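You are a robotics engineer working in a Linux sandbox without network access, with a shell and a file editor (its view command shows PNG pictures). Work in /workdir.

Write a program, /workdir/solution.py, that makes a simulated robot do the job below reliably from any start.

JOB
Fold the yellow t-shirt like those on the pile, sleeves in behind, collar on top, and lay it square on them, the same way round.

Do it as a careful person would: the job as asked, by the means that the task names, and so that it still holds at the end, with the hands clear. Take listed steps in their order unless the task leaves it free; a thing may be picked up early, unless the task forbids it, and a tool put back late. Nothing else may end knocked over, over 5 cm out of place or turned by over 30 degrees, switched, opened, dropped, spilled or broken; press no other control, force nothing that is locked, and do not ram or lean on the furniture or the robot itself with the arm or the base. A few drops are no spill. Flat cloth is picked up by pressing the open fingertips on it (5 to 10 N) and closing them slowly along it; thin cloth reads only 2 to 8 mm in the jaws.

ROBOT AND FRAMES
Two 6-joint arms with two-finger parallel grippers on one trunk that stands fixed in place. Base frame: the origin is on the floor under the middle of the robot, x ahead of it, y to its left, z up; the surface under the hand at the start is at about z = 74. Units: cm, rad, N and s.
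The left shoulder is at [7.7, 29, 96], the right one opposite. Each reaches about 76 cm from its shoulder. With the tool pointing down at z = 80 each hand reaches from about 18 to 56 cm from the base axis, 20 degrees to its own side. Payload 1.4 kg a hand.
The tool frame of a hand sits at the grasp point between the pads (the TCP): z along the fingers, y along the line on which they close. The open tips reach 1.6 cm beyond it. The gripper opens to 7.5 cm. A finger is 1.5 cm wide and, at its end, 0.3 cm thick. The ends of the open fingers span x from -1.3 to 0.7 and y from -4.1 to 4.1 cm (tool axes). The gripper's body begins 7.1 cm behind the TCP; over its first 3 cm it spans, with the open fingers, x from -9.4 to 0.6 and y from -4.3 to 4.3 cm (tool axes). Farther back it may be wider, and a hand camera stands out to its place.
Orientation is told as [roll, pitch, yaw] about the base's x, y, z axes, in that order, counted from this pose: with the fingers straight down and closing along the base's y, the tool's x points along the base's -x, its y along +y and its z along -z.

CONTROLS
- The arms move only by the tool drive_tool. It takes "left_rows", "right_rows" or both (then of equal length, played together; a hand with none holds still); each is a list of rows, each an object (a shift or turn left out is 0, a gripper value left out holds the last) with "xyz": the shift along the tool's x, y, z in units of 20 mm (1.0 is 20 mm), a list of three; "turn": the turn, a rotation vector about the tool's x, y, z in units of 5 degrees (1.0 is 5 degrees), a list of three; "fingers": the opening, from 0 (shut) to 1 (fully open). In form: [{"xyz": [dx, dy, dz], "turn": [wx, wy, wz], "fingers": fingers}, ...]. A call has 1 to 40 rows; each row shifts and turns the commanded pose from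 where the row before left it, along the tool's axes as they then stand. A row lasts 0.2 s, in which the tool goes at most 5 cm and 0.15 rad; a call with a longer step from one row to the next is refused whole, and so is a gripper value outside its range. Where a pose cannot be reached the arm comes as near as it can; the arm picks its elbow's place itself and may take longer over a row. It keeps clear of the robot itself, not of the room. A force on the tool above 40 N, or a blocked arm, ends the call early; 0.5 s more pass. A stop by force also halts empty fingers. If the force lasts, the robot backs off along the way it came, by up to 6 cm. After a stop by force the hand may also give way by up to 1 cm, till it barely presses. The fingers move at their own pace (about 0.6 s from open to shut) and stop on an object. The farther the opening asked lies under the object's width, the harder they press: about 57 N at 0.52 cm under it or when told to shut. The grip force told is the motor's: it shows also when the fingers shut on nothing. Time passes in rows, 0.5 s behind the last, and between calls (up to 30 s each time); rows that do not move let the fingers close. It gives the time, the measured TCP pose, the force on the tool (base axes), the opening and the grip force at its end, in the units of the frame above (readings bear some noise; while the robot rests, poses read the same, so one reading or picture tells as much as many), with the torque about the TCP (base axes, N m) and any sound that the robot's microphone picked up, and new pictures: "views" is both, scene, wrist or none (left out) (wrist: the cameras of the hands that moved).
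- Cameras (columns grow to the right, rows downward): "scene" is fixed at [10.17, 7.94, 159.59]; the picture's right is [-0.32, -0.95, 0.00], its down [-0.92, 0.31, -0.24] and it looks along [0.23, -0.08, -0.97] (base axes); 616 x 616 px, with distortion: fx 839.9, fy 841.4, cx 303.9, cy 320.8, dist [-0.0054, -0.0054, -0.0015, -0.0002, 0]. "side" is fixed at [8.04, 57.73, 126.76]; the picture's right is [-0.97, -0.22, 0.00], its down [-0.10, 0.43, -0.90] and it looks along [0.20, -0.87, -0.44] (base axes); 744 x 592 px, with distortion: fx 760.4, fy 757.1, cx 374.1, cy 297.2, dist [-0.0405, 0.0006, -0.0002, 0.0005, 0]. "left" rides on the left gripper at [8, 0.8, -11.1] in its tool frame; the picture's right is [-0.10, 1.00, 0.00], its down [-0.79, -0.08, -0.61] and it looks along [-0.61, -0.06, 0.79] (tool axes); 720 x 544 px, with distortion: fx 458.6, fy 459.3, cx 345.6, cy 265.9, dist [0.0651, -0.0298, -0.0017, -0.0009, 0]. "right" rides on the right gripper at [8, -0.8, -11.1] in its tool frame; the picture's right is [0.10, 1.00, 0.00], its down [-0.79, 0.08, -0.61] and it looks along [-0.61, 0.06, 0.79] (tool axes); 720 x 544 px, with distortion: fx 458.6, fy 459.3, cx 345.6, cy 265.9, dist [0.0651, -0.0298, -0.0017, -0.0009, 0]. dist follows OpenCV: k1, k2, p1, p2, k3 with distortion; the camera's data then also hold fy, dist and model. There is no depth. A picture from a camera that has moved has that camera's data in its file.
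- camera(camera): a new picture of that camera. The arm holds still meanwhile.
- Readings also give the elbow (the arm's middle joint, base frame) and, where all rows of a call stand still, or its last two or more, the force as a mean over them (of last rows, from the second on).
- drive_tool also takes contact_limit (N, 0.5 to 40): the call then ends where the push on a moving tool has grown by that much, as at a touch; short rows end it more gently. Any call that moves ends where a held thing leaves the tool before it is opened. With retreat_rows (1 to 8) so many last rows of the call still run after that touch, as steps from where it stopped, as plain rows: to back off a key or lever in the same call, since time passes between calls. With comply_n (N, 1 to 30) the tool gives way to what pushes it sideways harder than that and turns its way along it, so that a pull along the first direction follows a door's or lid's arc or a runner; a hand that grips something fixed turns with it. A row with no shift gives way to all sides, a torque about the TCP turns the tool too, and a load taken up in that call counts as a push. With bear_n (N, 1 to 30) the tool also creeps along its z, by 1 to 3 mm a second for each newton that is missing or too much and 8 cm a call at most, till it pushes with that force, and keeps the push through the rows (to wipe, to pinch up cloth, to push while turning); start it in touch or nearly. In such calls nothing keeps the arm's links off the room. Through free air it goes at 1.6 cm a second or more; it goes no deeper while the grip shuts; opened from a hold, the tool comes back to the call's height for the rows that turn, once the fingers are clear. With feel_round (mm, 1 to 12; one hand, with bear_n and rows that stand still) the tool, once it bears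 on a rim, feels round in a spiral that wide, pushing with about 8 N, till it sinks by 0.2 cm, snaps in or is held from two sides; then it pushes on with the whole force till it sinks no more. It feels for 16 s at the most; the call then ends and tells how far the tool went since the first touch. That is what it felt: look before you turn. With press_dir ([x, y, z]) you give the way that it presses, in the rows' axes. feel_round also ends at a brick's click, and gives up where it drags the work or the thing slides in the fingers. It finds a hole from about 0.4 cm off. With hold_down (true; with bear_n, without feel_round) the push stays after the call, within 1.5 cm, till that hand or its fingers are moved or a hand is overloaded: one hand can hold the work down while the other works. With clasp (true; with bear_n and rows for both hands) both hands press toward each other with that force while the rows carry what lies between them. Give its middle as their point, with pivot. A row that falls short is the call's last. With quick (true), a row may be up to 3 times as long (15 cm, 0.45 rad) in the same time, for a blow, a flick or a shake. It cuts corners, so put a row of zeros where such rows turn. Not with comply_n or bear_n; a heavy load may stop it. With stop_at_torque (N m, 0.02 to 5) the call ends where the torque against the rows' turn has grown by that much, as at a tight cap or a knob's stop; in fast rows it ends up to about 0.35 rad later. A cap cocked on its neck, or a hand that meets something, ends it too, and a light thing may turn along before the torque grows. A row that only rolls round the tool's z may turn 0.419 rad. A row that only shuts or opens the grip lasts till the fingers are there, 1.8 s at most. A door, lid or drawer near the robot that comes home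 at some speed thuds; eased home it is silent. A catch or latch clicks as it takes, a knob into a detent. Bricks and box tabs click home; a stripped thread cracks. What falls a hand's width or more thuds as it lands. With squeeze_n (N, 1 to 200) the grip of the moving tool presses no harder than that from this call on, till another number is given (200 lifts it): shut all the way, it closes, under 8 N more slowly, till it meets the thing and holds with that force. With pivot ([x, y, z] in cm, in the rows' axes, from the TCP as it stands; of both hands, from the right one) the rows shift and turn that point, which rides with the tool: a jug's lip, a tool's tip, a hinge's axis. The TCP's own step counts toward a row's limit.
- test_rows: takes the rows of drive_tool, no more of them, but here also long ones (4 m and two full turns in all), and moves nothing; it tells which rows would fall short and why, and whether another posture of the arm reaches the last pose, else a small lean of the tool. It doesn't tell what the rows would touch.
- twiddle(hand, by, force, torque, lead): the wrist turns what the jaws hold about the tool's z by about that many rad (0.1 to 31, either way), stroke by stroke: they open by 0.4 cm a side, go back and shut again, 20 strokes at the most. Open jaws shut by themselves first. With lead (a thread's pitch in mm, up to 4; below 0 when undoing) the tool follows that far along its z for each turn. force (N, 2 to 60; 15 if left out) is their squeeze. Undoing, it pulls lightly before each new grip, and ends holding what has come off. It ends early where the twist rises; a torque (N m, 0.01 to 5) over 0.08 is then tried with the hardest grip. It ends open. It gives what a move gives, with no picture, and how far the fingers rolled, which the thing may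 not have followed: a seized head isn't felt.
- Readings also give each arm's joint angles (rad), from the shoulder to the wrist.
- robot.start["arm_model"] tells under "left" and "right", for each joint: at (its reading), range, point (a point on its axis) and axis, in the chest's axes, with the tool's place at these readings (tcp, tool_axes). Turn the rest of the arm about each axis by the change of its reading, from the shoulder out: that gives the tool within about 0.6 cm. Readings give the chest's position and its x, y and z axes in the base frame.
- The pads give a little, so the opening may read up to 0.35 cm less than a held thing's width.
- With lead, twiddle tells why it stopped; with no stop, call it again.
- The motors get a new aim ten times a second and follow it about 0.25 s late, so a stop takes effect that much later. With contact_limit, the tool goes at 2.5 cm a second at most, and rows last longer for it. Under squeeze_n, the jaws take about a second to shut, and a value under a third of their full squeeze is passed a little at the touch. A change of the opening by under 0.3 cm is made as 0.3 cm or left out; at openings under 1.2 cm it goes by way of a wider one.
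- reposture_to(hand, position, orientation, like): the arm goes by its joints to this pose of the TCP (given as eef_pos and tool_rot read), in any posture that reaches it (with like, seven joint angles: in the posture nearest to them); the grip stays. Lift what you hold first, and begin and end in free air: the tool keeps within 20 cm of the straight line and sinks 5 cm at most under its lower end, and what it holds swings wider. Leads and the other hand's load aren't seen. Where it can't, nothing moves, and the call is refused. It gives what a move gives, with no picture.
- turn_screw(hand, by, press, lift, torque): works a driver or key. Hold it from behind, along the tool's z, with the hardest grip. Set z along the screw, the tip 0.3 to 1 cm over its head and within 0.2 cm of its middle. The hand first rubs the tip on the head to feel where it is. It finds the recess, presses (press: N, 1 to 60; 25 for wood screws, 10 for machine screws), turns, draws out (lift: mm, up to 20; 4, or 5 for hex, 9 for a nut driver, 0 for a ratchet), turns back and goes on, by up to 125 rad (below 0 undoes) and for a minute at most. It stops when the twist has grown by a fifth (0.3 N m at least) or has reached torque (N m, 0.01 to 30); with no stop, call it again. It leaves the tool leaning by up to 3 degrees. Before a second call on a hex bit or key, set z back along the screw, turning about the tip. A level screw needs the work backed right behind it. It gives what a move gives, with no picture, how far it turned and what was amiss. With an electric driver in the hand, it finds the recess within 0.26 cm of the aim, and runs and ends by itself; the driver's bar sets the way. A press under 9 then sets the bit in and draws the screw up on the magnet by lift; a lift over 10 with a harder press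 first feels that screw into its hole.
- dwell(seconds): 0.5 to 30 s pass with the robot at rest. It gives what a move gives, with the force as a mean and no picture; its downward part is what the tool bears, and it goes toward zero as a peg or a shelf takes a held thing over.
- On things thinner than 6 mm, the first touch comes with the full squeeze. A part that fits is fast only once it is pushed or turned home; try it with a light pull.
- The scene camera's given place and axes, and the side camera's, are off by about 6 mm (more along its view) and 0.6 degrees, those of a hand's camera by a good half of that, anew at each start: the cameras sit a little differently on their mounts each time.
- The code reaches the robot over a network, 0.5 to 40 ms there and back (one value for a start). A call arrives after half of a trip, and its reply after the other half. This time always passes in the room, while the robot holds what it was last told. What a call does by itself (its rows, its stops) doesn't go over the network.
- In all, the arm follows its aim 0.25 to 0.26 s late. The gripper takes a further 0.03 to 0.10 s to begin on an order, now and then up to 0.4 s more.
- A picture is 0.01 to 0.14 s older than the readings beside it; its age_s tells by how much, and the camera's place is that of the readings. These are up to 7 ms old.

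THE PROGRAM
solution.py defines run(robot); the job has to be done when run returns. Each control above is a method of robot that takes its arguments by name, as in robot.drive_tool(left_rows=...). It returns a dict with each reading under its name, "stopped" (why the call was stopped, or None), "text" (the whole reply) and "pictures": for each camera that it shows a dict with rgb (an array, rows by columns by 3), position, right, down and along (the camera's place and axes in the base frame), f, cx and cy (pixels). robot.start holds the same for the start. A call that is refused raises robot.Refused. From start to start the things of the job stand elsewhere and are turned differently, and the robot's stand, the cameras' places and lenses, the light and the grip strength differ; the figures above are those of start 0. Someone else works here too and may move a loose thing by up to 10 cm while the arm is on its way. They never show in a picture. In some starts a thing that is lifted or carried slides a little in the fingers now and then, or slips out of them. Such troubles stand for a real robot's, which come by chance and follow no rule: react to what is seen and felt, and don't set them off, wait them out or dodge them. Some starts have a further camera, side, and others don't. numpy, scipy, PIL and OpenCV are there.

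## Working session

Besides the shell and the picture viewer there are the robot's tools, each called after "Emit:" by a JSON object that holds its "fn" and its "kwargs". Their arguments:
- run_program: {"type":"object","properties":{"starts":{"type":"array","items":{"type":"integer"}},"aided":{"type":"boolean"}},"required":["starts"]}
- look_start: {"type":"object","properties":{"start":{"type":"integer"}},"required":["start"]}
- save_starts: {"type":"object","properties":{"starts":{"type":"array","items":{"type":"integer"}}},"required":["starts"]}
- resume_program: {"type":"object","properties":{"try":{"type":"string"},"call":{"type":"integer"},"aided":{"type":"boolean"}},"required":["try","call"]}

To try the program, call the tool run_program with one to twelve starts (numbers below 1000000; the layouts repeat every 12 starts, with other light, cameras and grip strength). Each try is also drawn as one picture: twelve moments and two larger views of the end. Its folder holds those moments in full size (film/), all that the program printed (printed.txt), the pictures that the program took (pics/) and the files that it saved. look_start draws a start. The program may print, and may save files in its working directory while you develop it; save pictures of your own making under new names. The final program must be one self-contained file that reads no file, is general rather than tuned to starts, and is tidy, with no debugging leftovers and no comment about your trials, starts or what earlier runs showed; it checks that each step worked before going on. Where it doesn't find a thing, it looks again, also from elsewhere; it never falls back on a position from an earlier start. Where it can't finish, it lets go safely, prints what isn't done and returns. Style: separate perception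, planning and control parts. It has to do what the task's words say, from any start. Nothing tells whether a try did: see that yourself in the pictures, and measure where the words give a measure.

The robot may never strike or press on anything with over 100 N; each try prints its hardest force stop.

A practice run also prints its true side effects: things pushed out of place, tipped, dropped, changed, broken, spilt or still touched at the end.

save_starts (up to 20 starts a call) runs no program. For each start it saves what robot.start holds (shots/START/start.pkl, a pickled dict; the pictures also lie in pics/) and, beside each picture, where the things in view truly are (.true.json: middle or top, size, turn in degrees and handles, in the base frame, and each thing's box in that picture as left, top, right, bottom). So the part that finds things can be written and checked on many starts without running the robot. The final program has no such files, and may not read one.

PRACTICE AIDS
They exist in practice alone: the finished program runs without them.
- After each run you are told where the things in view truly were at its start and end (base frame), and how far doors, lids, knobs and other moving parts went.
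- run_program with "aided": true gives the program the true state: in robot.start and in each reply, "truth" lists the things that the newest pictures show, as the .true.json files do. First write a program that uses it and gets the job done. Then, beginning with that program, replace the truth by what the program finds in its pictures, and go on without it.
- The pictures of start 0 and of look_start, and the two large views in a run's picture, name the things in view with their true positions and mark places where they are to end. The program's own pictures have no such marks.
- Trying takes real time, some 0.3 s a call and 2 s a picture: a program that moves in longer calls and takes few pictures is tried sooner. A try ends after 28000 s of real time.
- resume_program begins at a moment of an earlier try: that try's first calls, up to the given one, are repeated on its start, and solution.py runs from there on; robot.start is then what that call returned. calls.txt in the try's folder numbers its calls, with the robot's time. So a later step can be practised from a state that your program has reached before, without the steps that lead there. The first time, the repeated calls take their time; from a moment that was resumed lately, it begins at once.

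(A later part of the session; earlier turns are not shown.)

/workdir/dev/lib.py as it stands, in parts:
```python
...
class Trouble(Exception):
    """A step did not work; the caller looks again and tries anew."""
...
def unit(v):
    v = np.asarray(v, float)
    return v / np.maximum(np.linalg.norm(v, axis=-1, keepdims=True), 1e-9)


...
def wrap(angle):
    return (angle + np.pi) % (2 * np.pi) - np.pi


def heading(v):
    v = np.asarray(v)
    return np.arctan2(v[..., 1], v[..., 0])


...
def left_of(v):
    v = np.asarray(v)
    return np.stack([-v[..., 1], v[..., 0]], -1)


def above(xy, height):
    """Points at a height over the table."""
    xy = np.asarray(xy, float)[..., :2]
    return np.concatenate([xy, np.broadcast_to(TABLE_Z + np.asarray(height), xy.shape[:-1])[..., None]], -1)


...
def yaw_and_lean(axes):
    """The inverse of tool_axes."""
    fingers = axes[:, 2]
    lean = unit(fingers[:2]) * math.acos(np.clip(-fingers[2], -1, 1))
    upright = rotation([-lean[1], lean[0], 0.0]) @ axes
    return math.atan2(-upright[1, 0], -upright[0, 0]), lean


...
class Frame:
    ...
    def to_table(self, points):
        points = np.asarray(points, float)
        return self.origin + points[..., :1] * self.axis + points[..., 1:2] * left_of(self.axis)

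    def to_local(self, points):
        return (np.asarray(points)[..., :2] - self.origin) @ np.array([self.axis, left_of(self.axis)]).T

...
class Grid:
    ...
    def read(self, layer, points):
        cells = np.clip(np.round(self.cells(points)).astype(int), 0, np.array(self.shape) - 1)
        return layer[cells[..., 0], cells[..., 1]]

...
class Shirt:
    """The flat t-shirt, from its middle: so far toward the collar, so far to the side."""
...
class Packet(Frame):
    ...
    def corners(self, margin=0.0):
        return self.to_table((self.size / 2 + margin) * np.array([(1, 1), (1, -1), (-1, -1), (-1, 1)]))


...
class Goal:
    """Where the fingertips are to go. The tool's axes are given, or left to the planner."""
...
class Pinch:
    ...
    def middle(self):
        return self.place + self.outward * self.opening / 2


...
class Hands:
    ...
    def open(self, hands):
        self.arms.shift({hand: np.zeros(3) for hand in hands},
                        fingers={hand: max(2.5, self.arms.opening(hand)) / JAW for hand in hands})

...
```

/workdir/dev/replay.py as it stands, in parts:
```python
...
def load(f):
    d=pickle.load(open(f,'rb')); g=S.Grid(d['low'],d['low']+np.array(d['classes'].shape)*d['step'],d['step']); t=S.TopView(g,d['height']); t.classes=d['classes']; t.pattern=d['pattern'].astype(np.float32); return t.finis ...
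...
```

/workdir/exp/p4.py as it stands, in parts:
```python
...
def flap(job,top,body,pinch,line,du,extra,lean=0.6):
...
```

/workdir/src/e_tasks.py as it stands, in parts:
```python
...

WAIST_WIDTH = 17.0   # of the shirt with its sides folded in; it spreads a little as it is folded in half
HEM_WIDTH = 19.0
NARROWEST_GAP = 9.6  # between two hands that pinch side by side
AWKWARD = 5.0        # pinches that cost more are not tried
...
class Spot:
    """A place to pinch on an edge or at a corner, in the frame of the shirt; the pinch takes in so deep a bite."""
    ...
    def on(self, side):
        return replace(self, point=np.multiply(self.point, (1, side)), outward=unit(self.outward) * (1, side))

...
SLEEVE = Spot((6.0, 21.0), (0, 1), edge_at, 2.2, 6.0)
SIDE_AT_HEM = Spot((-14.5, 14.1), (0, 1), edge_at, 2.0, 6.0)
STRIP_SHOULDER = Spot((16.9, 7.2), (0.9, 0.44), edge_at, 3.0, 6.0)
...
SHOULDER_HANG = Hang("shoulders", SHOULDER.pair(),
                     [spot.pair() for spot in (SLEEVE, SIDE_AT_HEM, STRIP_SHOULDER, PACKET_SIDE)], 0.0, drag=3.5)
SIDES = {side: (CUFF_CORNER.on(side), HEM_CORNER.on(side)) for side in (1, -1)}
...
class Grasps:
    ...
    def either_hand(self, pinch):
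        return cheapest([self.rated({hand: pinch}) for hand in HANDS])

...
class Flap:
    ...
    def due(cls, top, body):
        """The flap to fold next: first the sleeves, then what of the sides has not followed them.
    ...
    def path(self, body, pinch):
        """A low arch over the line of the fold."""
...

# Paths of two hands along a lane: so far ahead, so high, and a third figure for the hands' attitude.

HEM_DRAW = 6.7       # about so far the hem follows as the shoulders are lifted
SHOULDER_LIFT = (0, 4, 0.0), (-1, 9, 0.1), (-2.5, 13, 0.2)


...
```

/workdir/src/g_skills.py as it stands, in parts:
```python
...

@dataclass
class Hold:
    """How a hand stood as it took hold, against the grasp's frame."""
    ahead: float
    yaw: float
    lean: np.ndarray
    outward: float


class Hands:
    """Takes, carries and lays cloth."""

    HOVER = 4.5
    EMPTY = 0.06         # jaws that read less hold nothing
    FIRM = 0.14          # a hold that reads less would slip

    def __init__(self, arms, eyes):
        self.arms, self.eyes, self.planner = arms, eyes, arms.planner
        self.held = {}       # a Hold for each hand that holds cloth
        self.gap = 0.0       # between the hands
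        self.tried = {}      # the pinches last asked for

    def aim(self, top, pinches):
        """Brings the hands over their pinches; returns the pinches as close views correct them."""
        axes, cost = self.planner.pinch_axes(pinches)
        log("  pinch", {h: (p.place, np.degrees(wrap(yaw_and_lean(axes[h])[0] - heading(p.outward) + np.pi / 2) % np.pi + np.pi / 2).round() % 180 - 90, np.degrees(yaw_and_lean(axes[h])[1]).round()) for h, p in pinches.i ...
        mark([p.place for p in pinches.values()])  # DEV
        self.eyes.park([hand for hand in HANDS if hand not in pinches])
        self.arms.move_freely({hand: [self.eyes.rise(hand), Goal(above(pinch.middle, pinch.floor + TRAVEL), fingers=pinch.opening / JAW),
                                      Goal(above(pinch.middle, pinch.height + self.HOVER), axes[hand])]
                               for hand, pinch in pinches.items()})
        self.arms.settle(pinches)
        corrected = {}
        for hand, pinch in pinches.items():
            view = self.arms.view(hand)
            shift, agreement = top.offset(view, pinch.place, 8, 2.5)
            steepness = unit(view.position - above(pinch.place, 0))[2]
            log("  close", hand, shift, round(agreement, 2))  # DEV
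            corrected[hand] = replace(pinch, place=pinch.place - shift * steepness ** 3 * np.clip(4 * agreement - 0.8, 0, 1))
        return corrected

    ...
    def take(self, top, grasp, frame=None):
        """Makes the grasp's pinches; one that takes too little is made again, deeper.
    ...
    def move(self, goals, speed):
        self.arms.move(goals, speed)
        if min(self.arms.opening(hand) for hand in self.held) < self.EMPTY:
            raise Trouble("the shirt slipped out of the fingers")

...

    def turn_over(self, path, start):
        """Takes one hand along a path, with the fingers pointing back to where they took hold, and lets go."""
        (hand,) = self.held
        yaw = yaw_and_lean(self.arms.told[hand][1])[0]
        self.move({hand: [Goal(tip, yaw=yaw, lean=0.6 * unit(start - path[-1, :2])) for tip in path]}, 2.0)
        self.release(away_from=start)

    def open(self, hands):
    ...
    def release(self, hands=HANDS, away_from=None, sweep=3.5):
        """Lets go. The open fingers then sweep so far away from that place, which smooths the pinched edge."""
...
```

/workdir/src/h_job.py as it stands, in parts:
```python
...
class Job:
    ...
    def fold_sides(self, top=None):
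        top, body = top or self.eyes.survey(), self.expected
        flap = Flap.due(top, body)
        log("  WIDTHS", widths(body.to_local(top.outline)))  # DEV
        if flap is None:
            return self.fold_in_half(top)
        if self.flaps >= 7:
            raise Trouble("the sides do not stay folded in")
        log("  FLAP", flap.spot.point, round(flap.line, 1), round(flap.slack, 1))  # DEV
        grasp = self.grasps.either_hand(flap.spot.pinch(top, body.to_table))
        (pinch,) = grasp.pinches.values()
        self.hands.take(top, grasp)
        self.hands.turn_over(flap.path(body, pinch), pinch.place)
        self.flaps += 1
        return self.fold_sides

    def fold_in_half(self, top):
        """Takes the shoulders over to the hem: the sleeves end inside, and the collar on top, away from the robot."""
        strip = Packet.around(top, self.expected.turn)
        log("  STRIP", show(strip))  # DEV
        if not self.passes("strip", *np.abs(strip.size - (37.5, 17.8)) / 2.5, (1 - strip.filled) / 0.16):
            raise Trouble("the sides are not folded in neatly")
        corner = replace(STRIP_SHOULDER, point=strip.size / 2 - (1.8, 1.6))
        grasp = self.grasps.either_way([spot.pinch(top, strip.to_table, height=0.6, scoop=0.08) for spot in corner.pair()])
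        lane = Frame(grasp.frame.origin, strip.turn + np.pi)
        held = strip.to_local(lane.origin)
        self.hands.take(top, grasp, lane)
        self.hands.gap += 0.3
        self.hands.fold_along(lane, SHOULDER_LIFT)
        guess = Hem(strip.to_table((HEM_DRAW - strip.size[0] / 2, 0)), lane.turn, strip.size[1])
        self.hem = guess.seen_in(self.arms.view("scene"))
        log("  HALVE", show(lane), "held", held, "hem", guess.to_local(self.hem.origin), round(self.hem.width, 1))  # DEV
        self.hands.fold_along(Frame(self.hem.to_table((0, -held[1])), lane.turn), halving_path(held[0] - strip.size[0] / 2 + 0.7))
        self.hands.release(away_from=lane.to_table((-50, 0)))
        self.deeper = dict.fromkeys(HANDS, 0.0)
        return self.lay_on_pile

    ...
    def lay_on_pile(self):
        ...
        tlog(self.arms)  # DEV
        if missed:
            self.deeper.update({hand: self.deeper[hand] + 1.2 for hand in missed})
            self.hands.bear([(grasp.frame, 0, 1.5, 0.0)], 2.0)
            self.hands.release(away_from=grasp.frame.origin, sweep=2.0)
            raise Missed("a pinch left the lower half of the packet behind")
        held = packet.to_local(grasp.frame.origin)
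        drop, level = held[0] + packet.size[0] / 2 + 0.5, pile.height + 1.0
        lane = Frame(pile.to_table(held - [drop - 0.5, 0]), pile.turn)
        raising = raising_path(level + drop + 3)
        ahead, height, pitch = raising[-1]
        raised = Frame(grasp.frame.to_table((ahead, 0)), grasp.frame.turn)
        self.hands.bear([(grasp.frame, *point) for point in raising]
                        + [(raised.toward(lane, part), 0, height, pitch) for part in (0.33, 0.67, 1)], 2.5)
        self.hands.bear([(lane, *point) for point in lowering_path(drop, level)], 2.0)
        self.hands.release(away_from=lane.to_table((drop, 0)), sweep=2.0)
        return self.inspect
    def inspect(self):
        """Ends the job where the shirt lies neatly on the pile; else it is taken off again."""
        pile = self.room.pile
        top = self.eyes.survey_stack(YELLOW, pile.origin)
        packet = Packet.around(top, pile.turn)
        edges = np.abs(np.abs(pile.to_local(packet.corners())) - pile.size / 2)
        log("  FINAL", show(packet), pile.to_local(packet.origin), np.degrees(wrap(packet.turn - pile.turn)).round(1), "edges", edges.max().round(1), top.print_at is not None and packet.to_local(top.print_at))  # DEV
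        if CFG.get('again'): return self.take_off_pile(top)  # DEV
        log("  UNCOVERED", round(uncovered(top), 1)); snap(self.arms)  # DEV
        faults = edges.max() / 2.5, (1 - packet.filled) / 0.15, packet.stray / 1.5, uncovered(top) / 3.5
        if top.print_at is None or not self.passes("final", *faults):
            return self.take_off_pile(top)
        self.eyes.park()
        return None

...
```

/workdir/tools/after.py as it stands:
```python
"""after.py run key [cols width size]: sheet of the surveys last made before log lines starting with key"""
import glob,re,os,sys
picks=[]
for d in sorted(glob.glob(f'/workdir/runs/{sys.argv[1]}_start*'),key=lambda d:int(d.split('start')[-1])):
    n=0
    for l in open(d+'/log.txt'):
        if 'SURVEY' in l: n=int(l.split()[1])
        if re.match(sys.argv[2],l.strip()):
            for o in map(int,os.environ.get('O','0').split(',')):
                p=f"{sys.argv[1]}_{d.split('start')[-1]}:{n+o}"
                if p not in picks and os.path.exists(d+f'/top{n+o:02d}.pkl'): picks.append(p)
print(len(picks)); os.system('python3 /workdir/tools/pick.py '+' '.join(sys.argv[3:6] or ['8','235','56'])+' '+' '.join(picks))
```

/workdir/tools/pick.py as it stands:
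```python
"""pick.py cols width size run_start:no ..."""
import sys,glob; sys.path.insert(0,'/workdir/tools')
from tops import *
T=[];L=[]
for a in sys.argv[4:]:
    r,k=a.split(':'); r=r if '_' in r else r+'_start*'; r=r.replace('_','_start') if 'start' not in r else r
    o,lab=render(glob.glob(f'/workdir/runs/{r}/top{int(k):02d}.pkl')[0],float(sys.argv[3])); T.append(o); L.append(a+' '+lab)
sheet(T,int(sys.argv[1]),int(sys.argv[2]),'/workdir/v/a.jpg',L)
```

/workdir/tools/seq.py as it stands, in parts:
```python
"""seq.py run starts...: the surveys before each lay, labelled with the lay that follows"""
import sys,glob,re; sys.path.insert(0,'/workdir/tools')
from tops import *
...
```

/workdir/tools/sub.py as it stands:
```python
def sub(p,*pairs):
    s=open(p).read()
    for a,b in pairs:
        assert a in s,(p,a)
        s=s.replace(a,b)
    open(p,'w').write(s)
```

```bash
cd /workdir; for s in 36 37 38 39 40 41 43 44 45 47; do echo == $s; grep -hE -A3 "FLAP" runs/087_start$s/log.txt | grep -E "FLAP|pinch" | paste - - | cut -c1-170; done
```

```text
== 36
  FLAP [ 7.6 21.8] 8.5 1.0	  pinch {'right': (array([ 33.9, -19.9]), 50.0, array([0., 0.]))} 3.55
  FLAP [  6.2 -19.5] 9.3 1.9	  pinch {'left': (array([36.3, 17.1]), 0.0, array([0., 0.]))} 0.01
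  FLAP [-14.9 -11.1] 10.3 0.0	  pinch {'left': (array([57.1,  7.4]), 0.0, array([18., -1.]))} 0.11
  FLAP [ 6.1 18.3] 8.5 2.4	  pinch {'right': (array([ 36.2, -16.7]), 0.0, array([0., 0.]))} 0.01
  FLAP [  5.8 -17.2] 8.2 2.4	  pinch {'left': (array([36.9, 14.7]), 0.0, array([0., 0.]))} 0.01
  FLAP [-13.9  11.4] 10.3 0.0	  pinch {'right': (array([56.3, -9.8]), 0.0, array([18., -0.]))} 0.11
== 37
  FLAP [ 8.5 20.5] 8.5 1.6	  pinch {'right': (array([34.1, -6.7]), 20.0, array([0., 0.]))} 0.71
  FLAP [  7.  -19.2] 8.2 2.1	  pinch {'left': (array([34.4, 28.9]), 0.0, array([0., 0.]))} 0.0
  FLAP [-11.6  14.2] 10.2 0.0	  pinch {'right': (array([53.9,  2. ]), 0.0, array([30.,  1.]))} 0.3
  FLAP [10.  20.2] 8.5 1.7	  pinch {'right': (array([33.8, -6.3]), 10.0, array([6., 1.]))} 0.21
  FLAP [  7.8 -21.3] 9.3 1.2	  pinch {'left': (array([33.9, 31.1]), 0.0, array([0., 0.]))} 0.0
  FLAP [-9.4 13.2] 8.6 0.0	  pinch {'left': (array([52.6,  3.9]), 0.0, array([24.,  1.]))} 0.2
== 38
  FLAP [12.2 18.7] 8.5 2.3	  pinch {'right': (array([30.8, -5.8]), 0.0, array([6., 0.]))} 0.05
  FLAP [  8.3 -19.2] 8.6 2.1	  pinch {'left': (array([34.1, 28. ]), 0.0, array([0., 0.]))} 0.0
  FLAP [-8.6 14.2] 10.3 0.0	  pinch {'right': (array([51.4,  0.4]), 0.0, array([24.,  0.]))} 0.2
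== 39
  FLAP [ 7.1 18.2] 8.5 2.4	  pinch {'right': (array([35.2, -9.7]), 0.0, array([0., 0.]))} 0.03
  FLAP [  7.2 -20.5] 8.8 1.6	  pinch {'left': (array([35.1, 24.7]), 0.0, array([0., 0.]))} 0.0
  FLAP [-9.  13.5] 10.1 0.0	  pinch {'right': (array([51.2, -2.1]), 0.0, array([24., -0.]))} 0.2
== 40
  FLAP [ 6.6 20.7] 8.5 1.5	  pinch {'right': (array([ 36.1, -18.3]), 0.0, array([6., 0.]))} 0.02
  FLAP [  9.1 -20.5] 7.5 1.6	  pinch {'left': (array([31.8, 18.6]), 0.0, array([0., 0.]))} 0.01
  FLAP [-13.   12.3] 10.3 0.0	  pinch {'right': (array([55.2, -7.7]), 0.0, array([18.,  1.]))} 0.11
== 41
  FLAP [ 5.8 21.5] 8.5 1.1	  pinch {'right': (array([ 37. , -19.3]), 0.0, array([0., 0.]))} 0.01
  FLAP [  7.6 -20. ] 8.4 1.7	  pinch {'left': (array([34.4, 18.1]), 0.0, array([0., 0.]))} 0.01
  FLAP [-14.2 -11.5] 8.5 0.0	  pinch {'left': (array([56.4,  9.9]), 0.0, array([18.,  0.]))} 0.11
== 43
  FLAP [ 7.2 18.6] 8.5 2.3	  pinch {'right': (array([34.5, -8.1]), 0.0, array([ 6., -0.]))} 0.05
  FLAP [  6.9 -20.9] 9.2 1.4	  pinch {'left': (array([37.2, 27.1]), 0.0, array([0., 0.]))} 0.0
  FLAP [-9.9 12.9] 8.9 0.0	  pinch {'right': (array([52.1, -1.1]), 0.0, array([18., -1.]))} 0.13
== 44
  FLAP [ 4.8 18.2] 8.5 2.4	  pinch {'right': (array([ 37.4, -11.7]), -10.0, array([48., -6.]))} 0.91
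  FLAP [ 11.2 -18.3] 9.0 2.4	  pinch {'left': (array([29.5, 20.3]), 0.0, array([-6., -0.]))} 0.02
  FLAP [ -9.5 -12.9] 9.0 0.0	  pinch {'left': (array([50.5, 12.8]), 0.0, array([0., 0.]))} 0.01
== 45
  FLAP [ 6.  18.4] 8.5 2.4	  pinch {'right': (array([40.9, -9. ]), 0.0, array([ 6., -0.]))} 0.03
  FLAP [  9.  -19.7] 7.5 1.9	  pinch {'left': (array([38.3, 25. ]), 0.0, array([0., 0.]))} 0.0
  FLAP [-13.1  13.3] 10.3 0.0	  pinch {'right': (array([60.1, -3.4]), 0.0, array([42., -1.]))} 0.55
== 47
  FLAP [ 9.  22.2] 8.5 0.9	  pinch {'right': (array([39.4, -4.6]), 0.0, array([6., 2.]))} 0.02
  FLAP [  8.1 -23.5] 8.8 0.8	  pinch {'left': (array([27.3, 35.2]), 0.0, array([-11.,  -4.]))} 0.04
  FLAP [-13.3  11.3] 9.1 0.0	  pinch {'left': (array([57.2, 12.8]), 0.0, array([23.,  7.]))} 0.21
```

```bash
cd /workdir; O=0,1 python3 tools/after.py 087 'FLAP \[ ?[ 1]?[0-9.]+ +[12]' 8 235 56 && echo ok
```

```text
26
ok
```

View /workdir/v/a.jpg

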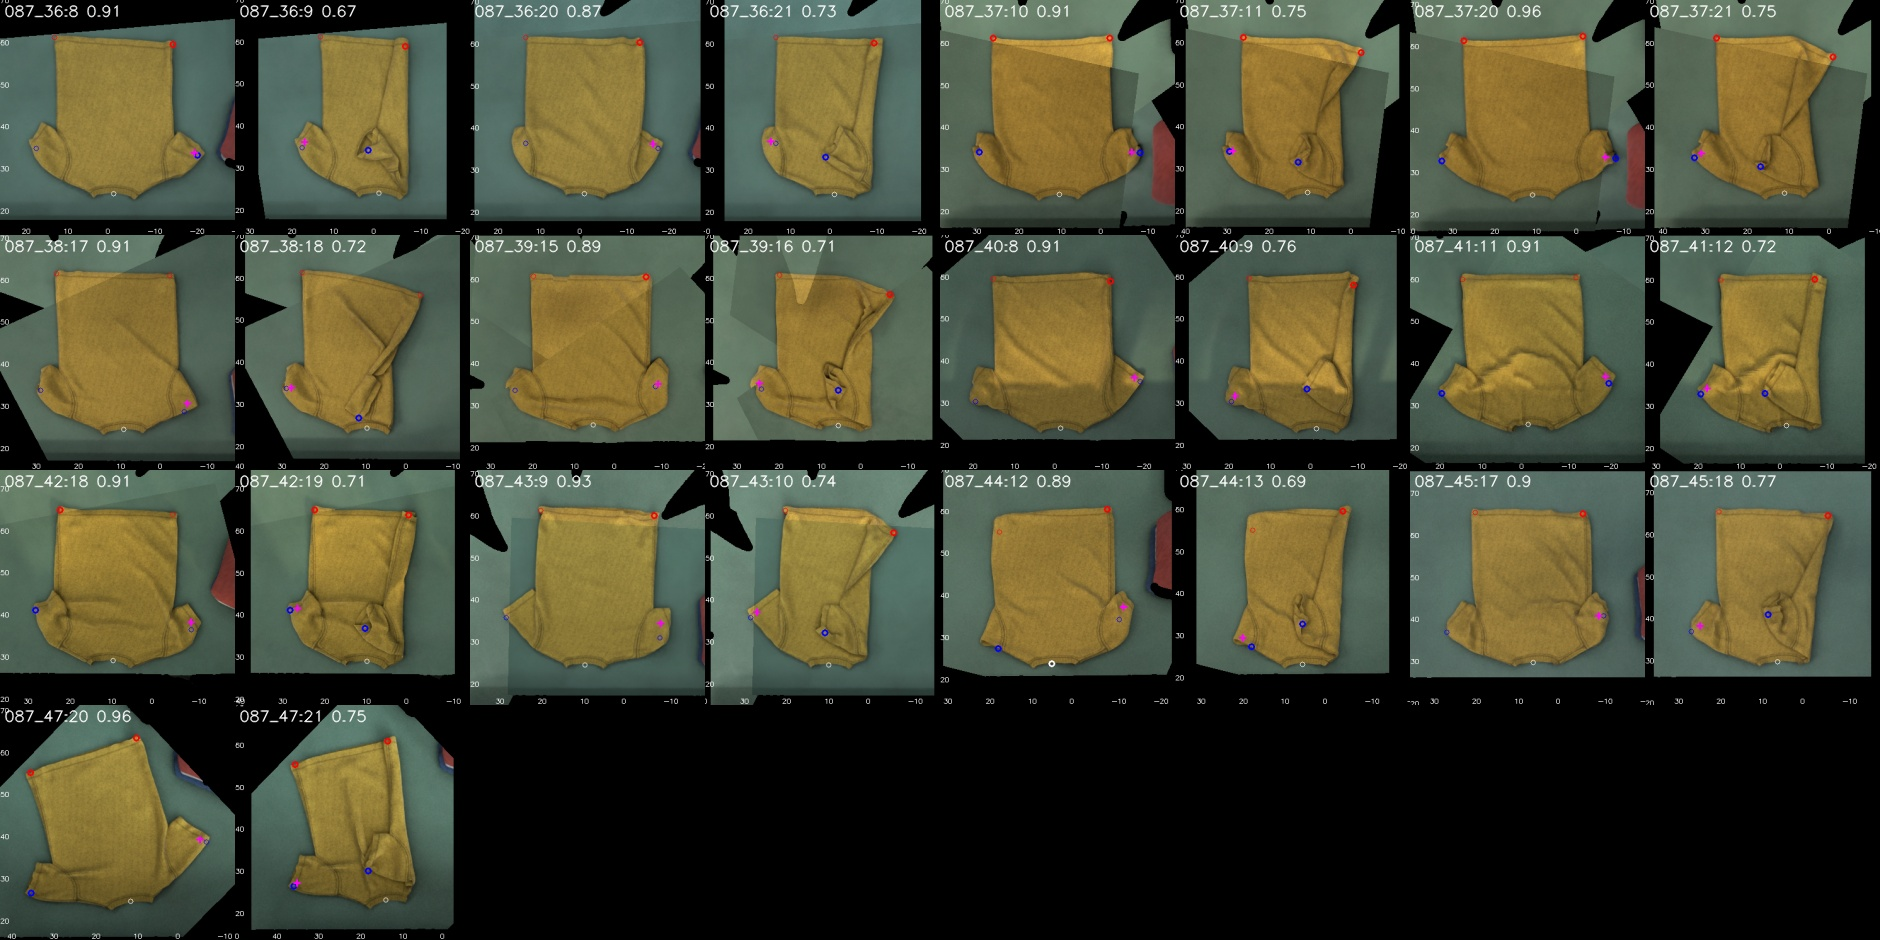

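```bash
cd /workdir; python3 - <<'E'
import pickle,glob,json
for s in (38,39,40,41,43,44):
    f=sorted(glob.glob(f'runs/087_start{s}/top*.pkl'))[-1]
    d=pickle.load(open(f,'rb'))
    for t in d['truth']:
        if 'shirt' in t['name'] or 'pile' in t['name']: print(s,json.dumps(t)[:600])
E
ls runs/087_start41
```

```text
38 {"name": "yellow t-shirt", "centre": [31.4, -23.7, 81.7], "corners": [[24.5, -32.3, 81.6], [38.9, -32.0, 80.2], [40.9, -17.2, 80.8], [24.3, -14.8, 80.5]], "top_z": 84.6, "own_corners": [[40.3, -19.7, 80.7], [34.2, -33.4, 82.1], [33.3, -25.0, 80.6], [34.4, -23.6, 81.1]], "lies_open": 0.26, "neck": [39.3, -24.5, 80.7]}
38 {"name": "folded red t-shirt", "centre": [31.5, -24.9, 79.1], "size": [18.0, 19.9, 2.0], "yaw": -87.0, "tilt": 0, "foot_top_z": [78.1, 80.1]}
38 {"name": "folded white t-shirt", "centre": [31.4, -24.7, 77.0], "size": [18.0, 19.9, 2.0], "yaw": -85.0, "tilt": 0, "foot_top_z": [75.8, 78.3]}
38 {"name": "folded blue t-shirt", "centre": [32.0, -24.2, 75.0], "size": [18.0, 19.9, 2.0], "yaw": -88.0, "tilt": 0, "foot_top_z": [73.7, 76.2]}
39 {"name": "yellow t-shirt", "centre": [40.2, -31.2, 81.6], "corners": [[29.3, -33.3, 81.4], [44.8, -42.3, 82.9], [52.3, -28.2, 80.7], [38.2, -19.9, 81.4]], "top_z": 84.9, "own_corners": [[51.7, -30.8, 81.7], [38.2, -40.3, 82.7], [37.2, -36.3, 80.6], [43.1, -30.5, 81.1]], "lies_open": 0.27, "neck": [48.0, -34.8, 80.8]}
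39 {"name": "folded red t-shirt", "centre": [40.1, -31.5, 79.1], "size": [18.0, 19.9, 2.0], "yaw": -122.0, "tilt": 0, "foot_top_z": [78.1, 80.1]}
39 {"name": "folded white t-shirt", "centre": [39.1, -32.0, 77.0], "size": [18.0, 19.9, 2.0], "yaw": -120.0, "tilt": 0, "foot_top_z": [75.8, 78.3]}
39 {"name": "folded blue t-shirt", "centre": [39.9, -31.6, 75.0], "size": [18.0, 19.9, 2.0], "yaw": -123.0, "tilt": 0, "foot_top_z": [73.7, 76.2]}
40 {"name": "yellow t-shirt", "centre": [36.3, -37.1, 81.7], "corners": [[27.1, -30.8, 81.3], [30.8, -47.1, 81.5], [46.9, -41.5, 81.2], [44.7, -27.8, 80.9]], "top_z": 84.7, "own_corners": [[45.4, -31.5, 80.7], [42.0, -36.4, 80.6], [36.0, -35.0, 83.2], [31.5, -35.0, 81.6]], "lies_open": 0.24, "neck": [44.5, -34.2, 80.9]}
40 {"name": "folded red t-shirt", "centre": [36.3, -36.4, 79.1], "size": [18.0, 19.9, 2.0], "yaw": -85.0, "tilt": 0, "foot_top_z": [78.1, 80.1]}
40 {"name": "folded white t-shirt", "centre": [36.2, -36.8, 77.0], "size": [18.0, 19.9, 2.0], "yaw": -84.0, "tilt": 0, "foot_top_z": [75.8, 78.3]}
40 {"name": "folded blue t-shirt", "centre": [36.8, -36.3, 75.0], "size": [18.0, 19.9, 2.0], "yaw": -87.0, "tilt": 0, "foot_top_z": [73.7, 76.2]}
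41 {"name": "yellow t-shirt", "centre": [30.0, -38.9, 81.4], "corners": [[21.0, -30.1, 81.0], [23.4, -48.3, 81.3], [39.7, -48.2, 80.1], [37.2, -29.2, 82.7]], "top_z": 84.3, "own_corners": [[36.4, -32.2, 81.1], [39.8, -47.1, 80.4], [32.0, -38.1, 81.0], [33.0, -38.8, 81.9]], "lies_open": 0.29, "neck": [38.2, -39.3, 80.9]}
41 {"name": "folded red t-shirt", "centre": [29.7, -39.1, 79.1], "size": [18.0, 19.9, 2.0], "yaw": -88.0, "tilt": 0, "foot_top_z": [78.1, 80.1]}
41 {"name": "folded white t-shirt", "centre": [29.7, -39.6, 77.0], "size": [18.0, 19.9, 2.0], "yaw": -87.0, "tilt": 0, "foot_top_z": [75.8, 78.3]}
41 {"name": "folded blue t-shirt", "centre": [30.2, -39.1, 75.0], "size": [18.0, 19.9, 2.0], "yaw": -90.0, "tilt": 0, "foot_top_z": [73.7, 76.2]}
43 {"name": "yellow t-shirt", "centre": [33.0, -25.6, 81.6], "corners": [[24.9, -34.0, 81.6], [41.9, -33.6, 81.4], [41.7, -18.5, 81.0], [25.5, -16.8, 82.6]], "top_z": 85.0, "own_corners": [[41.7, -20.0, 81.3], [37.3, -32.6, 82.4], [39.0, -27.9, 80.6], [33.1, -24.7, 81.4]], "lies_open": 0.26, "neck": [42.8, -25.0, 80.4]}
43 {"name": "folded red t-shirt", "centre": [32.6, -25.4, 79.1], "size": [18.0, 19.9, 2.0], "yaw": -91.0, "tilt": 0, "foot_top_z": [78.1, 80.1]}
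43 {"name": "folded white t-shirt", "centre": [32.5, -26.1, 77.0], "size": [18.0, 19.9, 2.0], "yaw": -90.0, "tilt": 0, "foot_top_z": [75.8, 78.3]}
43 {"name": "folded blue t-shirt", "centre": [33.0, -25.5, 75.0], "size": [18.0, 19.9, 2.0], "yaw": -93.0, "tilt": 0, "foot_top_z": [73.7, 76.2]}
44 {"name": "yellow t-shirt", "centre": [48.5, -25.9, 81.7], "corners": [[41.2, -33.9, 81.7], [56.3, -35.2, 80.9], [56.3, -19.0, 82.4], [40.7, -18.1, 81.7]], "top_z": 84.4, "own_corners": [[49.0, -16.4, 81.1], [56.5, -33.8, 80.2], [48.1, -25.8, 82.1], [50.2, -25.8, 80.5]], "lies_open": 0.25, "neck": [57.8, -25.4, 82.0]}
44 {"name": "folded red t-shirt", "centre": [47.6, -25.7, 79.1], "size": [18.0, 19.9, 2.0], "yaw": -97.0, "tilt": 0, "foot_top_z": [78.1, 80.1]}
44 {"name": "folded white t-shirt", "centre": [47.4, -26.4, 77.0], "size": [18.0, 19.9, 2.0], "yaw": -96.0, "tilt": 0, "foot_top_z": [75.8, 78.3]}
44 {"name": "folded blue t-shirt", "centre": [47.9, -25.8, 75.0], "size": [18.0, 19.9, 2.0], "yaw": -99.0, "tilt": 0, "foot_top_z": [73.7, 76.2]}
calls.txt
cmd.jsonl
film
film.png
log.txt
pics
printed.txt
solution.py
state0000.pkl
state0078.pkl
state0094.pkl
state0110.pkl
state0136.pkl
state0162.pkl
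state0203.pkl
state0235.pkl
state0264.pkl
state0290.pkl
state0310.pkl
state0328.pkl
state0346.pkl
state0370.pkl
state0407.pkl
state0426.pkl
top01.pkl
top02.pkl
top03.pkl
top04.pkl
top05.pkl
top06.pkl
top07.pkl
top08.pkl
top09.pkl
top10.pkl
top11.pkl
top12.pkl
top13.pkl
top14.pkl
top15.pkl
top16.pkl
top17.pkl
top18.pkl
```

```bash
cd /workdir; for s in 36 37 38 39 40 41 43 44 45; do echo -n "$s: "; awk '/^  T /{z=$NF} /FLAT|FLAP|STRIP|PACKET|FINAL/{printf "%s %.1f | ", $1, (z>79.9&&$1=="FINAL")? z-80.1 : z-74}' runs/087_start$s/log.txt; echo; done; grep -A40 "STEP lay_on_pile" runs/087_start43/log.txt | cut -c1-220 | tail -32
```

```text
36: FLAT 3.3 | FLAT 2.4 | FLAP 2.4 | FLAP 4.3 | FLAP 4.0 | STRIP 4.0 | PACKET 3.7 | FINAL 5.9 | FLAT 3.0 | FLAP 3.0 | FLAP 3.0 | FLAP 4.2 | STRIP 4.3 | PACKET 4.2 | 
37: FLAT 2.7 | FLAT 2.8 | FLAP 2.8 | FLAP 3.1 | FLAP 3.0 | STRIP 3.2 | PACKET 4.3 | FLAT 2.6 | FLAP 2.6 | FLAP 2.8 | FLAP 2.9 | STRIP 2.9 | PACKET 4.3 | FINAL 4.6 | 
38: FLAT 2.6 | FLAT 2.7 | FLAP 2.7 | FLAP 3.4 | FLAP 4.0 | STRIP 4.0 | PACKET 5.2 | FINAL 4.5 | 
39: FLAT 3.3 | FLAT 2.6 | FLAP 2.6 | FLAP 3.9 | FLAP 4.5 | STRIP 4.5 | PACKET 4.8 | FINAL 4.8 | 
40: FLAT 2.2 | FLAP 2.2 | FLAP 3.6 | FLAP 3.6 | STRIP 3.6 | PACKET 4.9 | FINAL 4.6 | 
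41: FLAT 4.7 | FLAT 2.6 | FLAP 2.6 | FLAP 2.8 | FLAP 3.7 | STRIP 3.9 | PACKET 4.3 | PACKET 4.3 | FINAL 4.2 | 
43: FLAT 2.4 | FLAP 2.4 | FLAP 2.8 | FLAP 3.7 | STRIP 3.6 | PACKET 4.4 | FINAL 4.9 | 
44: FLAT 2.6 | FLAP 2.6 | FLAP 3.3 | FLAP 3.4 | STRIP 3.9 | PACKET 4.9 | FINAL 4.3 | 
45: FLAT 3.1 | FLAT 3.0 | FLAP 3.0 | FLAP 3.3 | FLAP 3.4 | STRIP 4.0 | PACKET 4.3 | 
t=516.8 (0s) r:[ 24.5 -15.8 98.5] e[-0.3 -0.1 -0.5] 0.5d F[ 0. -1. -2.] w7.49  
t=521.0 (4s) r:[ 23.6 -32. 100.3] e[-0.6 -0.3 -0.2] 2.0d F[1. 1. 1.] w7.49  
t=521.7 (1s) r:[ 23.9 -32. 100.3] e[-0.4 -0.3 -0.2] 0.6d F[0. 1. 0.] w7.49  
  T [[56.5, 14.2, 75.0], [50.9, 0.9, 75.5], [53.3, 6.5, 74.5], [47.7, 11.2, 75.0]] [56.7, 9.0, 75.8] 0.28 78.4
  SURVEY 13 area 311 t 521.7 cpu 52 real 1569
  PILE (33.0,-25.8,359) size [19.1 17.3] h4.5 fill 0.94 stray 0.2
t=524.6 (4s) r:[ 27.7 -43.8 100.1] e[-0.3 0.2 0.1] 0.6d F[-1. 0. -2.] w7.49  
t=528.2 (4s) l:[48.2 10.4 96.4] e[ 0.6 -0.2 -0.2] 2.0d F[-2. 1. -1.] w7.49  
t=528.9 (0s) l:[47.7 10.6 96.4] e[ 0.1 -0.1 -0.1] 0.7d F[-5. 2. -3.] w7.49  
  fill [58.2  5.6] [-0.1  0.4] 0.56
  T [[56.5, 14.2, 75.0], [50.9, 0.9, 75.5], [53.3, 6.5, 74.5], [47.7, 11.2, 75.0]] [56.7, 9.0, 75.8] 0.28 78.4
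  SURVEY 14 area 330 t 528.9 cpu 54 real 1576
  PACKET (48.1,9.7,355) size [18.9 18.7] h1.5 fill 0.94 stray 0.5 [-1.5 -1.5]
  overhang [ 1.6 -0. ] extra [1.9 0. ]
  pinch {'left': (array([52.3, 13.6]), 0.0, array([ -1., -14.])), 'right': (array([51.5,  3.8]), -2.0, array([13., 13.]))} 0.16
t=535.0 (6s) l:[52.5 17.4 79.3] e[-0.1 0.5 -0.2] 1.7d F[ 0. -0. 0.] w6.29 r:[51.  2.1 79.8] e[-0.3 0.5 0.3] 2.0d F[-5. -3. -0.] w4.39  
t=535.8 (1s) l:[52.5 17.1 79.3] e[-0.1 0.3 -0.2] 0.7d F[1. 0. 1.] w6.29 r:[50.9 1.8 79.6] e[-0.4 0.2 0.1] 0.8d F[-4. -3. 0.] w4.39  
  close left [-0.3  0.4] 0.43
  close right [-0.3 -0.4] 0.4
t=537.1 (3s) l:[52.7 16.8 77.4] e[-0.2 0.2 -0. ] 0.6d F[-5. 0. 1.] w6.29  
t=541.8 (19s) l:[52.6 13.4 74.6] e[-0. -0.1 -0. ] 0.5d F[-4. 3. 8.] w0.7  
t=543.1 (8s) r:[50.8 1.4 77.4] e[-0.6 0.2 0.3] 0.7d F[-0. 1. 1.] w4.39  
t=547.5 (35s) r:[51.7 3.8 74.8] e[ 0.1 0.5 -0. ] 1.3d F[-4. -4. 10.] w0.86  
  HELD [0.7, 0.86] 9.9
  violation 0.17
t=549.0 (14s) l:[51.8 9.8 77.7] e[-0.1 0.1 -0.7] 1.1d F[ 5. -0. -1.] w0.7 r:[50.1 -0.8 76.9] e[-0.3 -0.2 -0.6] 2.0d F[ 3. 1. -2.] w0.81  
  peek left 0 64
t=550.9 (17s) l:[52.5 17.5 78.5] e[-0.2 -0.2 -0.5] 0.6d F[ 5. -0. -1.] w0.68 r:[52.4 8.2 79.8] e[0.4 0.3 0.5] 2.0d F[-4. -2. 1.] w0.57  
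  peek right 0 64
  T [[55.9, 18.7, 78.7], [53.0, 7.1, 80.3], [55.7, 11.1, 75.6], [49.0, 13.8, 75.0]] [58.4, 14.1, 76.8] 0.23 82.2
  violation 0.39
t=559.2 (86s) l:[ 24. -21.6 96.3] e[ 0.3 -0.3 -0.1] 1.2d F[-0. 3. -2.] w0.68 r:[ 23.8 -31.6 95.3] e[ 0.2 -0.2 -0.6] 1.8d F[-1. 0. -1.] w0.55  
```

```bash
cd /workdir; python3 tools/after.py 087 'STRIP|PACKET|FINAL' 9 210 44 && echo ok
```

```text
33
ok
```

View /workdir/v/a.jpg

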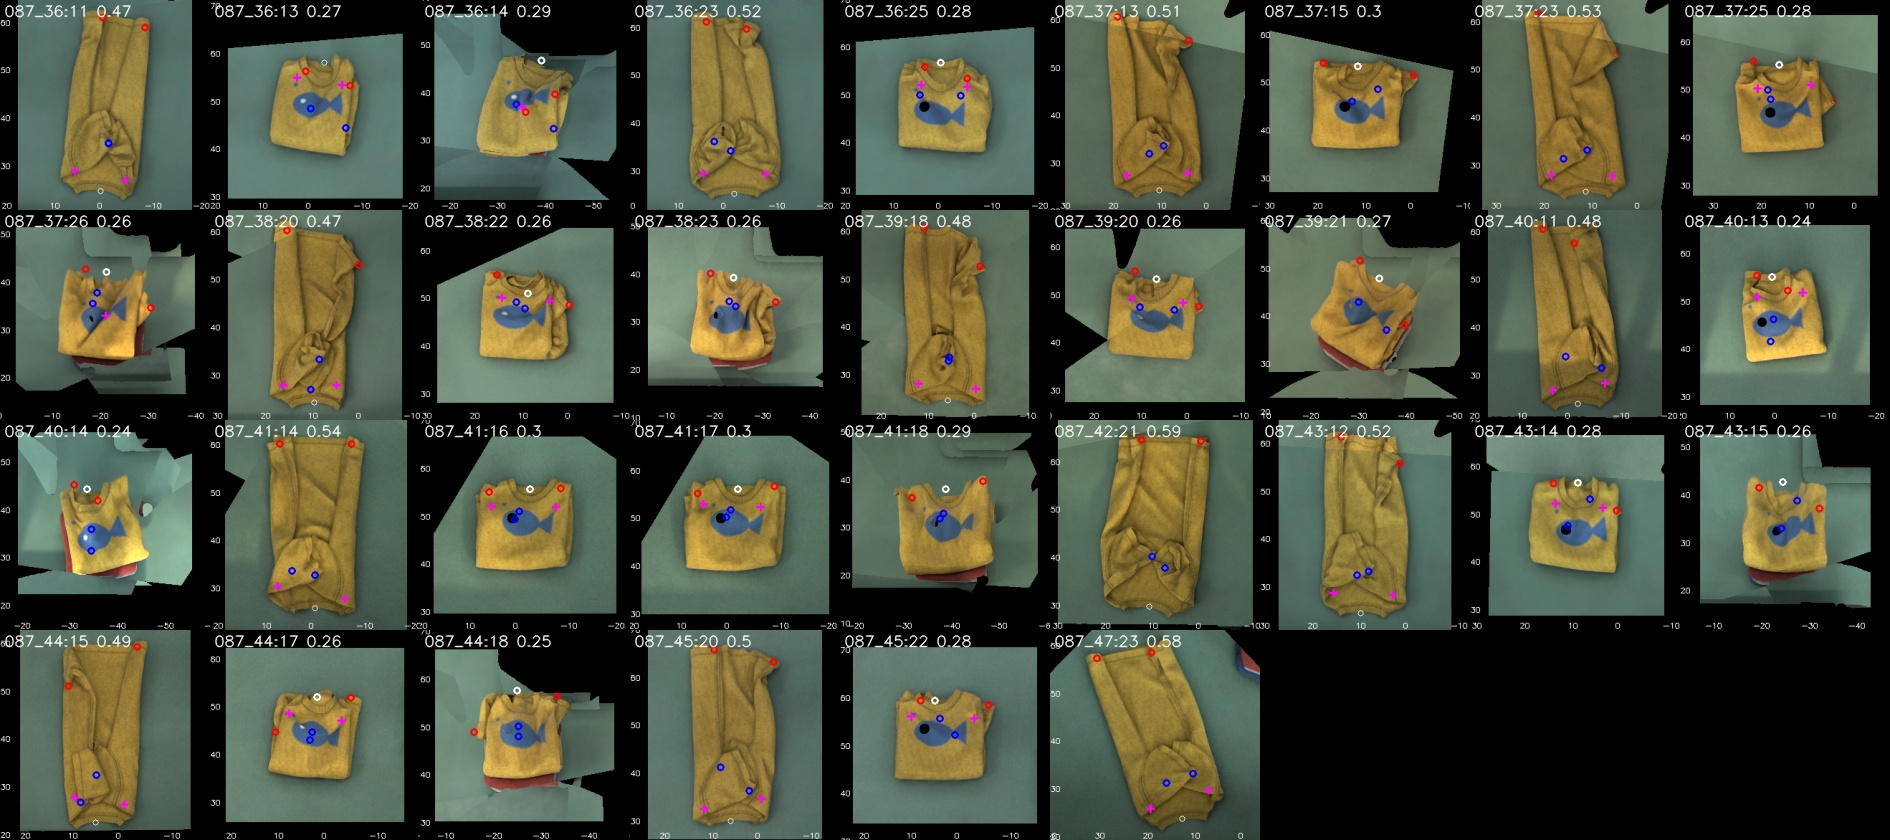

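```bash
cd /workdir; cp -r src src_v7; cat > /tmp/e.py <<'E'
import sys; sys.path.insert(0,'/workdir/tools')
from sub import sub
s=open('src/e_tasks.py').read()
a=s.index('@dataclass\nclass Flap:'); b=s.index('# Paths of two hands along a lane')
s=s[:a]+'''@dataclass
class Flap:
    """A part of the shirt's side that one hand folds in, so that the fold lies line from the shirt's middle."""
    spot: Spot
    line: float

    @property
    def side(self):
        return np.sign(self.spot.point[1])

    def pinch(self, top, body):
        """The hand turns while it holds: the pinch goes over into its mirror image."""
        pinch = self.spot.pinch(top, body.to_table)
        return replace(pinch, twist=2 * wrap(body.turn + self.side * np.pi / 2 - heading(pinch.outward)))

    def stations(self, body, pinch):
        """The way of the hand: where its tips go, and how far it has turned there."""
        ahead, aside = body.to_local(pinch.place)
        return [(above(body.to_table((along, self.side * across)), height), turned * pinch.twist)
                for along, across, height, turned in self.arch(ahead, abs(aside))]


class SleeveFlap(Flap):
    DRIFT = 1.8          # so far the hand goes toward the collar, which makes the side below the sleeve follow

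    def arch(self, ahead, aside):
        bunched = np.clip(0.8 + 0.4 * (Shirt.CUFF[1] - abs(self.spot.point[1])), 0.8, 2.4)
        across = max(2 * (aside - self.line) - 1.0 + bunched, 3.0)
        peak = 2.6 + 0.3 * across
        return [(ahead + self.DRIFT * part, aside - across * part, height, part)
                for part, height in ((0.17, 0.55 * peak), (0.5, peak), (0.87, 0.65 * peak + 0.3), (1, 2.1))]


class HemFlap(Flap):
    ALONG = -17.5        # where the pinched corner belongs
    OVERSHOOT = 3.0      # a narrow flap turns over only if it is first taken so much too far

    def arch(self, ahead, aside):
        cloth = math.hypot(ahead - self.ALONG, aside)
        end = min(2 * (self.line + 0.9) - cloth, cloth - 2.0)
        return [(ahead + 0.3 * (self.ALONG - ahead), aside - 1, 3.3, 0.1), (self.ALONG, (cloth + end) / 2 - 1.2, 5.5, 0.5),
                (self.ALONG, end - self.OVERSHOOT, 5.0, 1), (self.ALONG, end - 0.8 * self.OVERSHOOT, 3.5, 1),
                (self.ALONG, end, 2.1, 1)]


def flap_due(top, body):
    """The flap to fold next: first the sleeves, then a corner of the hem that has not followed them.

    The second side makes up for the width that the first one has left."""
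    outline = body.to_local(top.outline)

    def outermost(side, near, far):
        part = outline[(near < outline[:, 0]) & (outline[:, 0] < far)]
        if not len(part):
            raise Trouble("the shirt has shifted")
        return part[side * part[:, 1] > (side * part[:, 1]).max() - 0.4].mean(0)

    def line(side, near, far):
        other = abs(outermost(-side, near, far)[1])
        return STRIP_WIDTH / 2 + (np.clip(0.8 * (STRIP_WIDTH / 2 - other), -1.0, 0.8) if other < 11.5 else 0.0)

    for side in (1, -1):
        cuff = outermost(side, 1, 15)
        if abs(cuff[1]) > 12.5:
            return SleeveFlap(replace(SLEEVE.on(side), point=cuff), line(side, -2, 10))
    hem = {side: abs(outermost(side, -20, -7)[1]) for side in (1, -1)}
    side = max(hem, key=hem.get)
    if hem[side] < 12.6 and sum(hem.values()) < STRIP_WIDTH + 2.6:
        return None
    spot, lower = HEM_FLAP.on(side), outline[outline[:, 0] < -7]
    return HemFlap(replace(spot, point=lower[(lower @ spot.outward).argmax()]), line(side, -20, -7))


'''+s[b:]
open('src/e_tasks.py','w').write(s)
sub('src/e_tasks.py',
('''WAIST_WIDTH = 17.0   # of the shirt with its sides folded in; it spreads a little as it is folded in half
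HEM_WIDTH = 19.0
''','''STRIP_WIDTH = 17.0   # of the shirt with its sides folded in; it spreads a little as it is folded in half
'''),
('SIDE_AT_HEM = Spot((-14.5, 14.1), (0, 1), edge_at, 2.0, 6.0)','HEM_FLAP = Spot((-18.0, 13.0), (-0.5, 1), corner_near, 2.2, 6.0)'),
('(SLEEVE, SIDE_AT_HEM,','(SLEEVE, HEM_FLAP,'),
('HEM_DRAW = 6.7       # about so far the hem follows as the shoulders are lifted\n','HEM_DRAW = 6.7       # about so far the hem follows as the shoulders are lifted\nOVERHANG = 2.0       # so far the collar is taken beyond the hem\n'))
sub('src/h_job.py',
('flap = Flap.due(top, body)','flap = flap_due(top, body)'),
('round(flap.line, 1), round(flap.slack, 1))','round(flap.line, 1), type(flap).__name__)'),
('grasp = self.grasps.either_hand(flap.spot.pinch(top, body.to_table))\n        (pinch,) = grasp.pinches.values()\n        self.hands.take(top, grasp)\n        self.hands.turn_over(flap.path(body, pinch), pinch.place)',
 'pinch = flap.pinch(top, body)\n        self.hands.take(top, self.grasps.either_hand(pinch))\n        self.hands.turn_over(flap.stations(body, pinch), flap.side * left_of(body.axis))'),
('strip.size[0] / 2 + 0.7))','strip.size[0] / 2 + OVERHANG))'),
('held - [drop - 0.5, 0]','held - [drop + 0.3, 0]'),
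("np.abs(pile.to_local(packet.corners())) - pile.size / 2)","np.abs(pile.to_local(packet.corners())) - pile.size / 2 - 0.4)"))
sub('src/g_skills.py',
('''    def turn_over(self, path, start):
        """Takes one hand along a path, with the fingers pointing back to where they took hold, and lets go."""
        (hand,) = self.held
        yaw = yaw_and_lean(self.arms.told[hand][1])[0]
        self.move({hand: [Goal(tip, yaw=yaw, lean=0.6 * unit(start - path[-1, :2])) for tip in path]}, 2.0)
        self.release(away_from=start)
''','''    def turn_over(self, stations, outward):
        """Takes one hand through stations (tip, turn) with the fingers pointing outward, and lets go."""
        (hand,) = self.held
        yaw = yaw_and_lean(self.arms.told[hand][1])[0]
        self.move({hand: [Goal(tip, yaw=yaw + turn, lean=0.6 * outward) for tip, turn in stations]}, 2.0)
        self.release(away_from=self.arms.told[hand][0][:2] + outward, sweep=3.2)
'''))
E
python3 /tmp/e.py; python3 tools/build.py dev "CFG['stop']=('spread',)" "CFG['max_t']=700" && grep -n "40 N" -B6 runs/087_start47/log.txt | cut -c1-250; grep -n "40 N" -B6 runs/087_start42/log.txt | cut -c1-250
```

```text
194-t=306.0 (3s) l:[ 66.7 45.1 115.9] e[ 0. -0.1 -0.7] 1.0d F[-5. -2. -3.] w0.16 r:[ 63.1  2.4 115.2] e[ 0.4 0.2 -0.4] 0.5d F[4. 4. 2.] w0.22  
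195-t=306.7 (3s) l:[ 66.8 45.4 116. ] e[ 0.1 -0.4 -0.6] 1.2d F[-5. -2. -3.] w0.16 r:[ 63.1  1.8 115.1] e[ 0.4 0.2 -0.5] 0.7d F[5. 4. 2.] w0.22  
196-t=307.4 (3s) l:[ 66.9 45.8 115.9] e[ 0.1 -0.6 -0.6] 1.5d F[-5. -4. -3.] w0.16 r:[ 63.  1.3 115.1] e[ 0.4 0.2 -0.5] 0.8d F[4. 4. 2.] w0.22  
197-t=308.2 (3s) l:[ 67.  46. 115.9] e[ 0.1 -1. -0.6] 2.1d F[-6. -6. -2.] w0.16 r:[ 62.9  0.8 115.1] e[ 0.3 0.4 -0.4] 0.9d F[4. 3. 1.] w0.22  
198-  GAP 37.3 46.8
199-  RELANE (25.5,25.5,0)
200:t=310.6 (15s) l:[ 66.2 46.7 113.5] e[0. 0. 0.] 0.0d F[ 2. -1. 2.] w0.16 r:[ 66.3  3.2 115.1] e[0. 0. 0.] 0.0d F[2. 2. 0.] w0.22 stopped in row 6 (left hand): the force on the tool passed its limit at 40 N (th 
201:  TROUBLE a move ended early: stopped in row 6 (left hand): the force on the tool passed its limit at 40 N (the readings are from after the stop); the commanded pose is now the measured one
--
344-t=528.2 (5s) l:[ 66.4 45. 115.7] e[-0.1 0. -0.7] 1.5d F[-4. -2. -3.] w0.22 r:[ 63.3  2.7 115.7] e[ 0.4 0.3 -0.4] 0.5d F[5. 4. 1.] w0.22  
345-t=528.9 (4s) l:[ 66.4 45.5 115.7] e[-0.1 -0.1 -0.6] 1.7d F[-4. -3. -2.] w0.22 r:[ 63.2  2.3 115.5] e[ 0.3 0.4 -0.4] 0.8d F[4. 3. 1.] w0.22  
346-t=529.6 (4s) l:[ 66.2 45.9 115.7] e[-0. -0.2 -0.7] 2.0d F[-3. -3. -1.] w0.22 r:[ 63.1  1.8 115.7] e[ 0.3 0.5 -0.3] 1.0d F[3. 4. 1.] w0.22  
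347-t=530.3 (4s) l:[ 66.1 46.2 115.6] e[-0. -0.3 -0.6] 2.0d F[-4. -3. -2.] w0.22 r:[ 63.  1.3 115.6] e[ 0.2 0.7 -0.4] 1.4d F[3. 5. 2.] w0.22  
348-  GAP 36.6 46.0
349-  RELANE (25.5,25.5,0)
350:t=532.8 (16s) l:[ 65.4 47.3 114. ] e[0. 0. 0.] 0.0d F[4. 0. 2.] w0.22 r:[ 65.6  3.9 115.3] e[0. 0. 0.] 0.0d F[4. 3. 1.] w0.22 stopped in row 5 (left hand): the force on the tool passed its limit at 40 N (th 
351:  TROUBLE a move ended early: stopped in row 5 (left hand): the force on the tool passed its limit at 40 N (the readings are from after the stop); the commanded pose is now the measured one
601-  HELD [0.2] 0.0
602-  LAY tip (36.0,33.0,290)
603-t=843.7 (23s) r:[ 51.4 -7.9 119. ] e[ 0.2 0.3 -0.6] 1.1d F[-0. -1. -0.] w0.2  
604-t=849.1 (22s) r:[36.1 33.3 75.8] e[0.1 0.3 0.3] 1.3d F[-3. -5. 2.] w0.17  
605-t=850.0 (4s) r:[36. 33.3 75.7] e[0. 0.3 0.2] 1.0d F[-3. -6. 2.] w2.49  
606-  violation 0.39
607:t=851.5 (7s) r:[35. 36. 75.8] e[0. 0. 0.] 0.0d F[2. 6. 0.] w2.46 stopped in row 6 (right hand): the force on the tool passed its limit at 40 N (t 
608:  TROUBLE a move ended early: stopped in row 6 (right hand): the force on the tool passed its limit at 40 N (the readings are from after the stop); the commanded pose is now the measured one
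```

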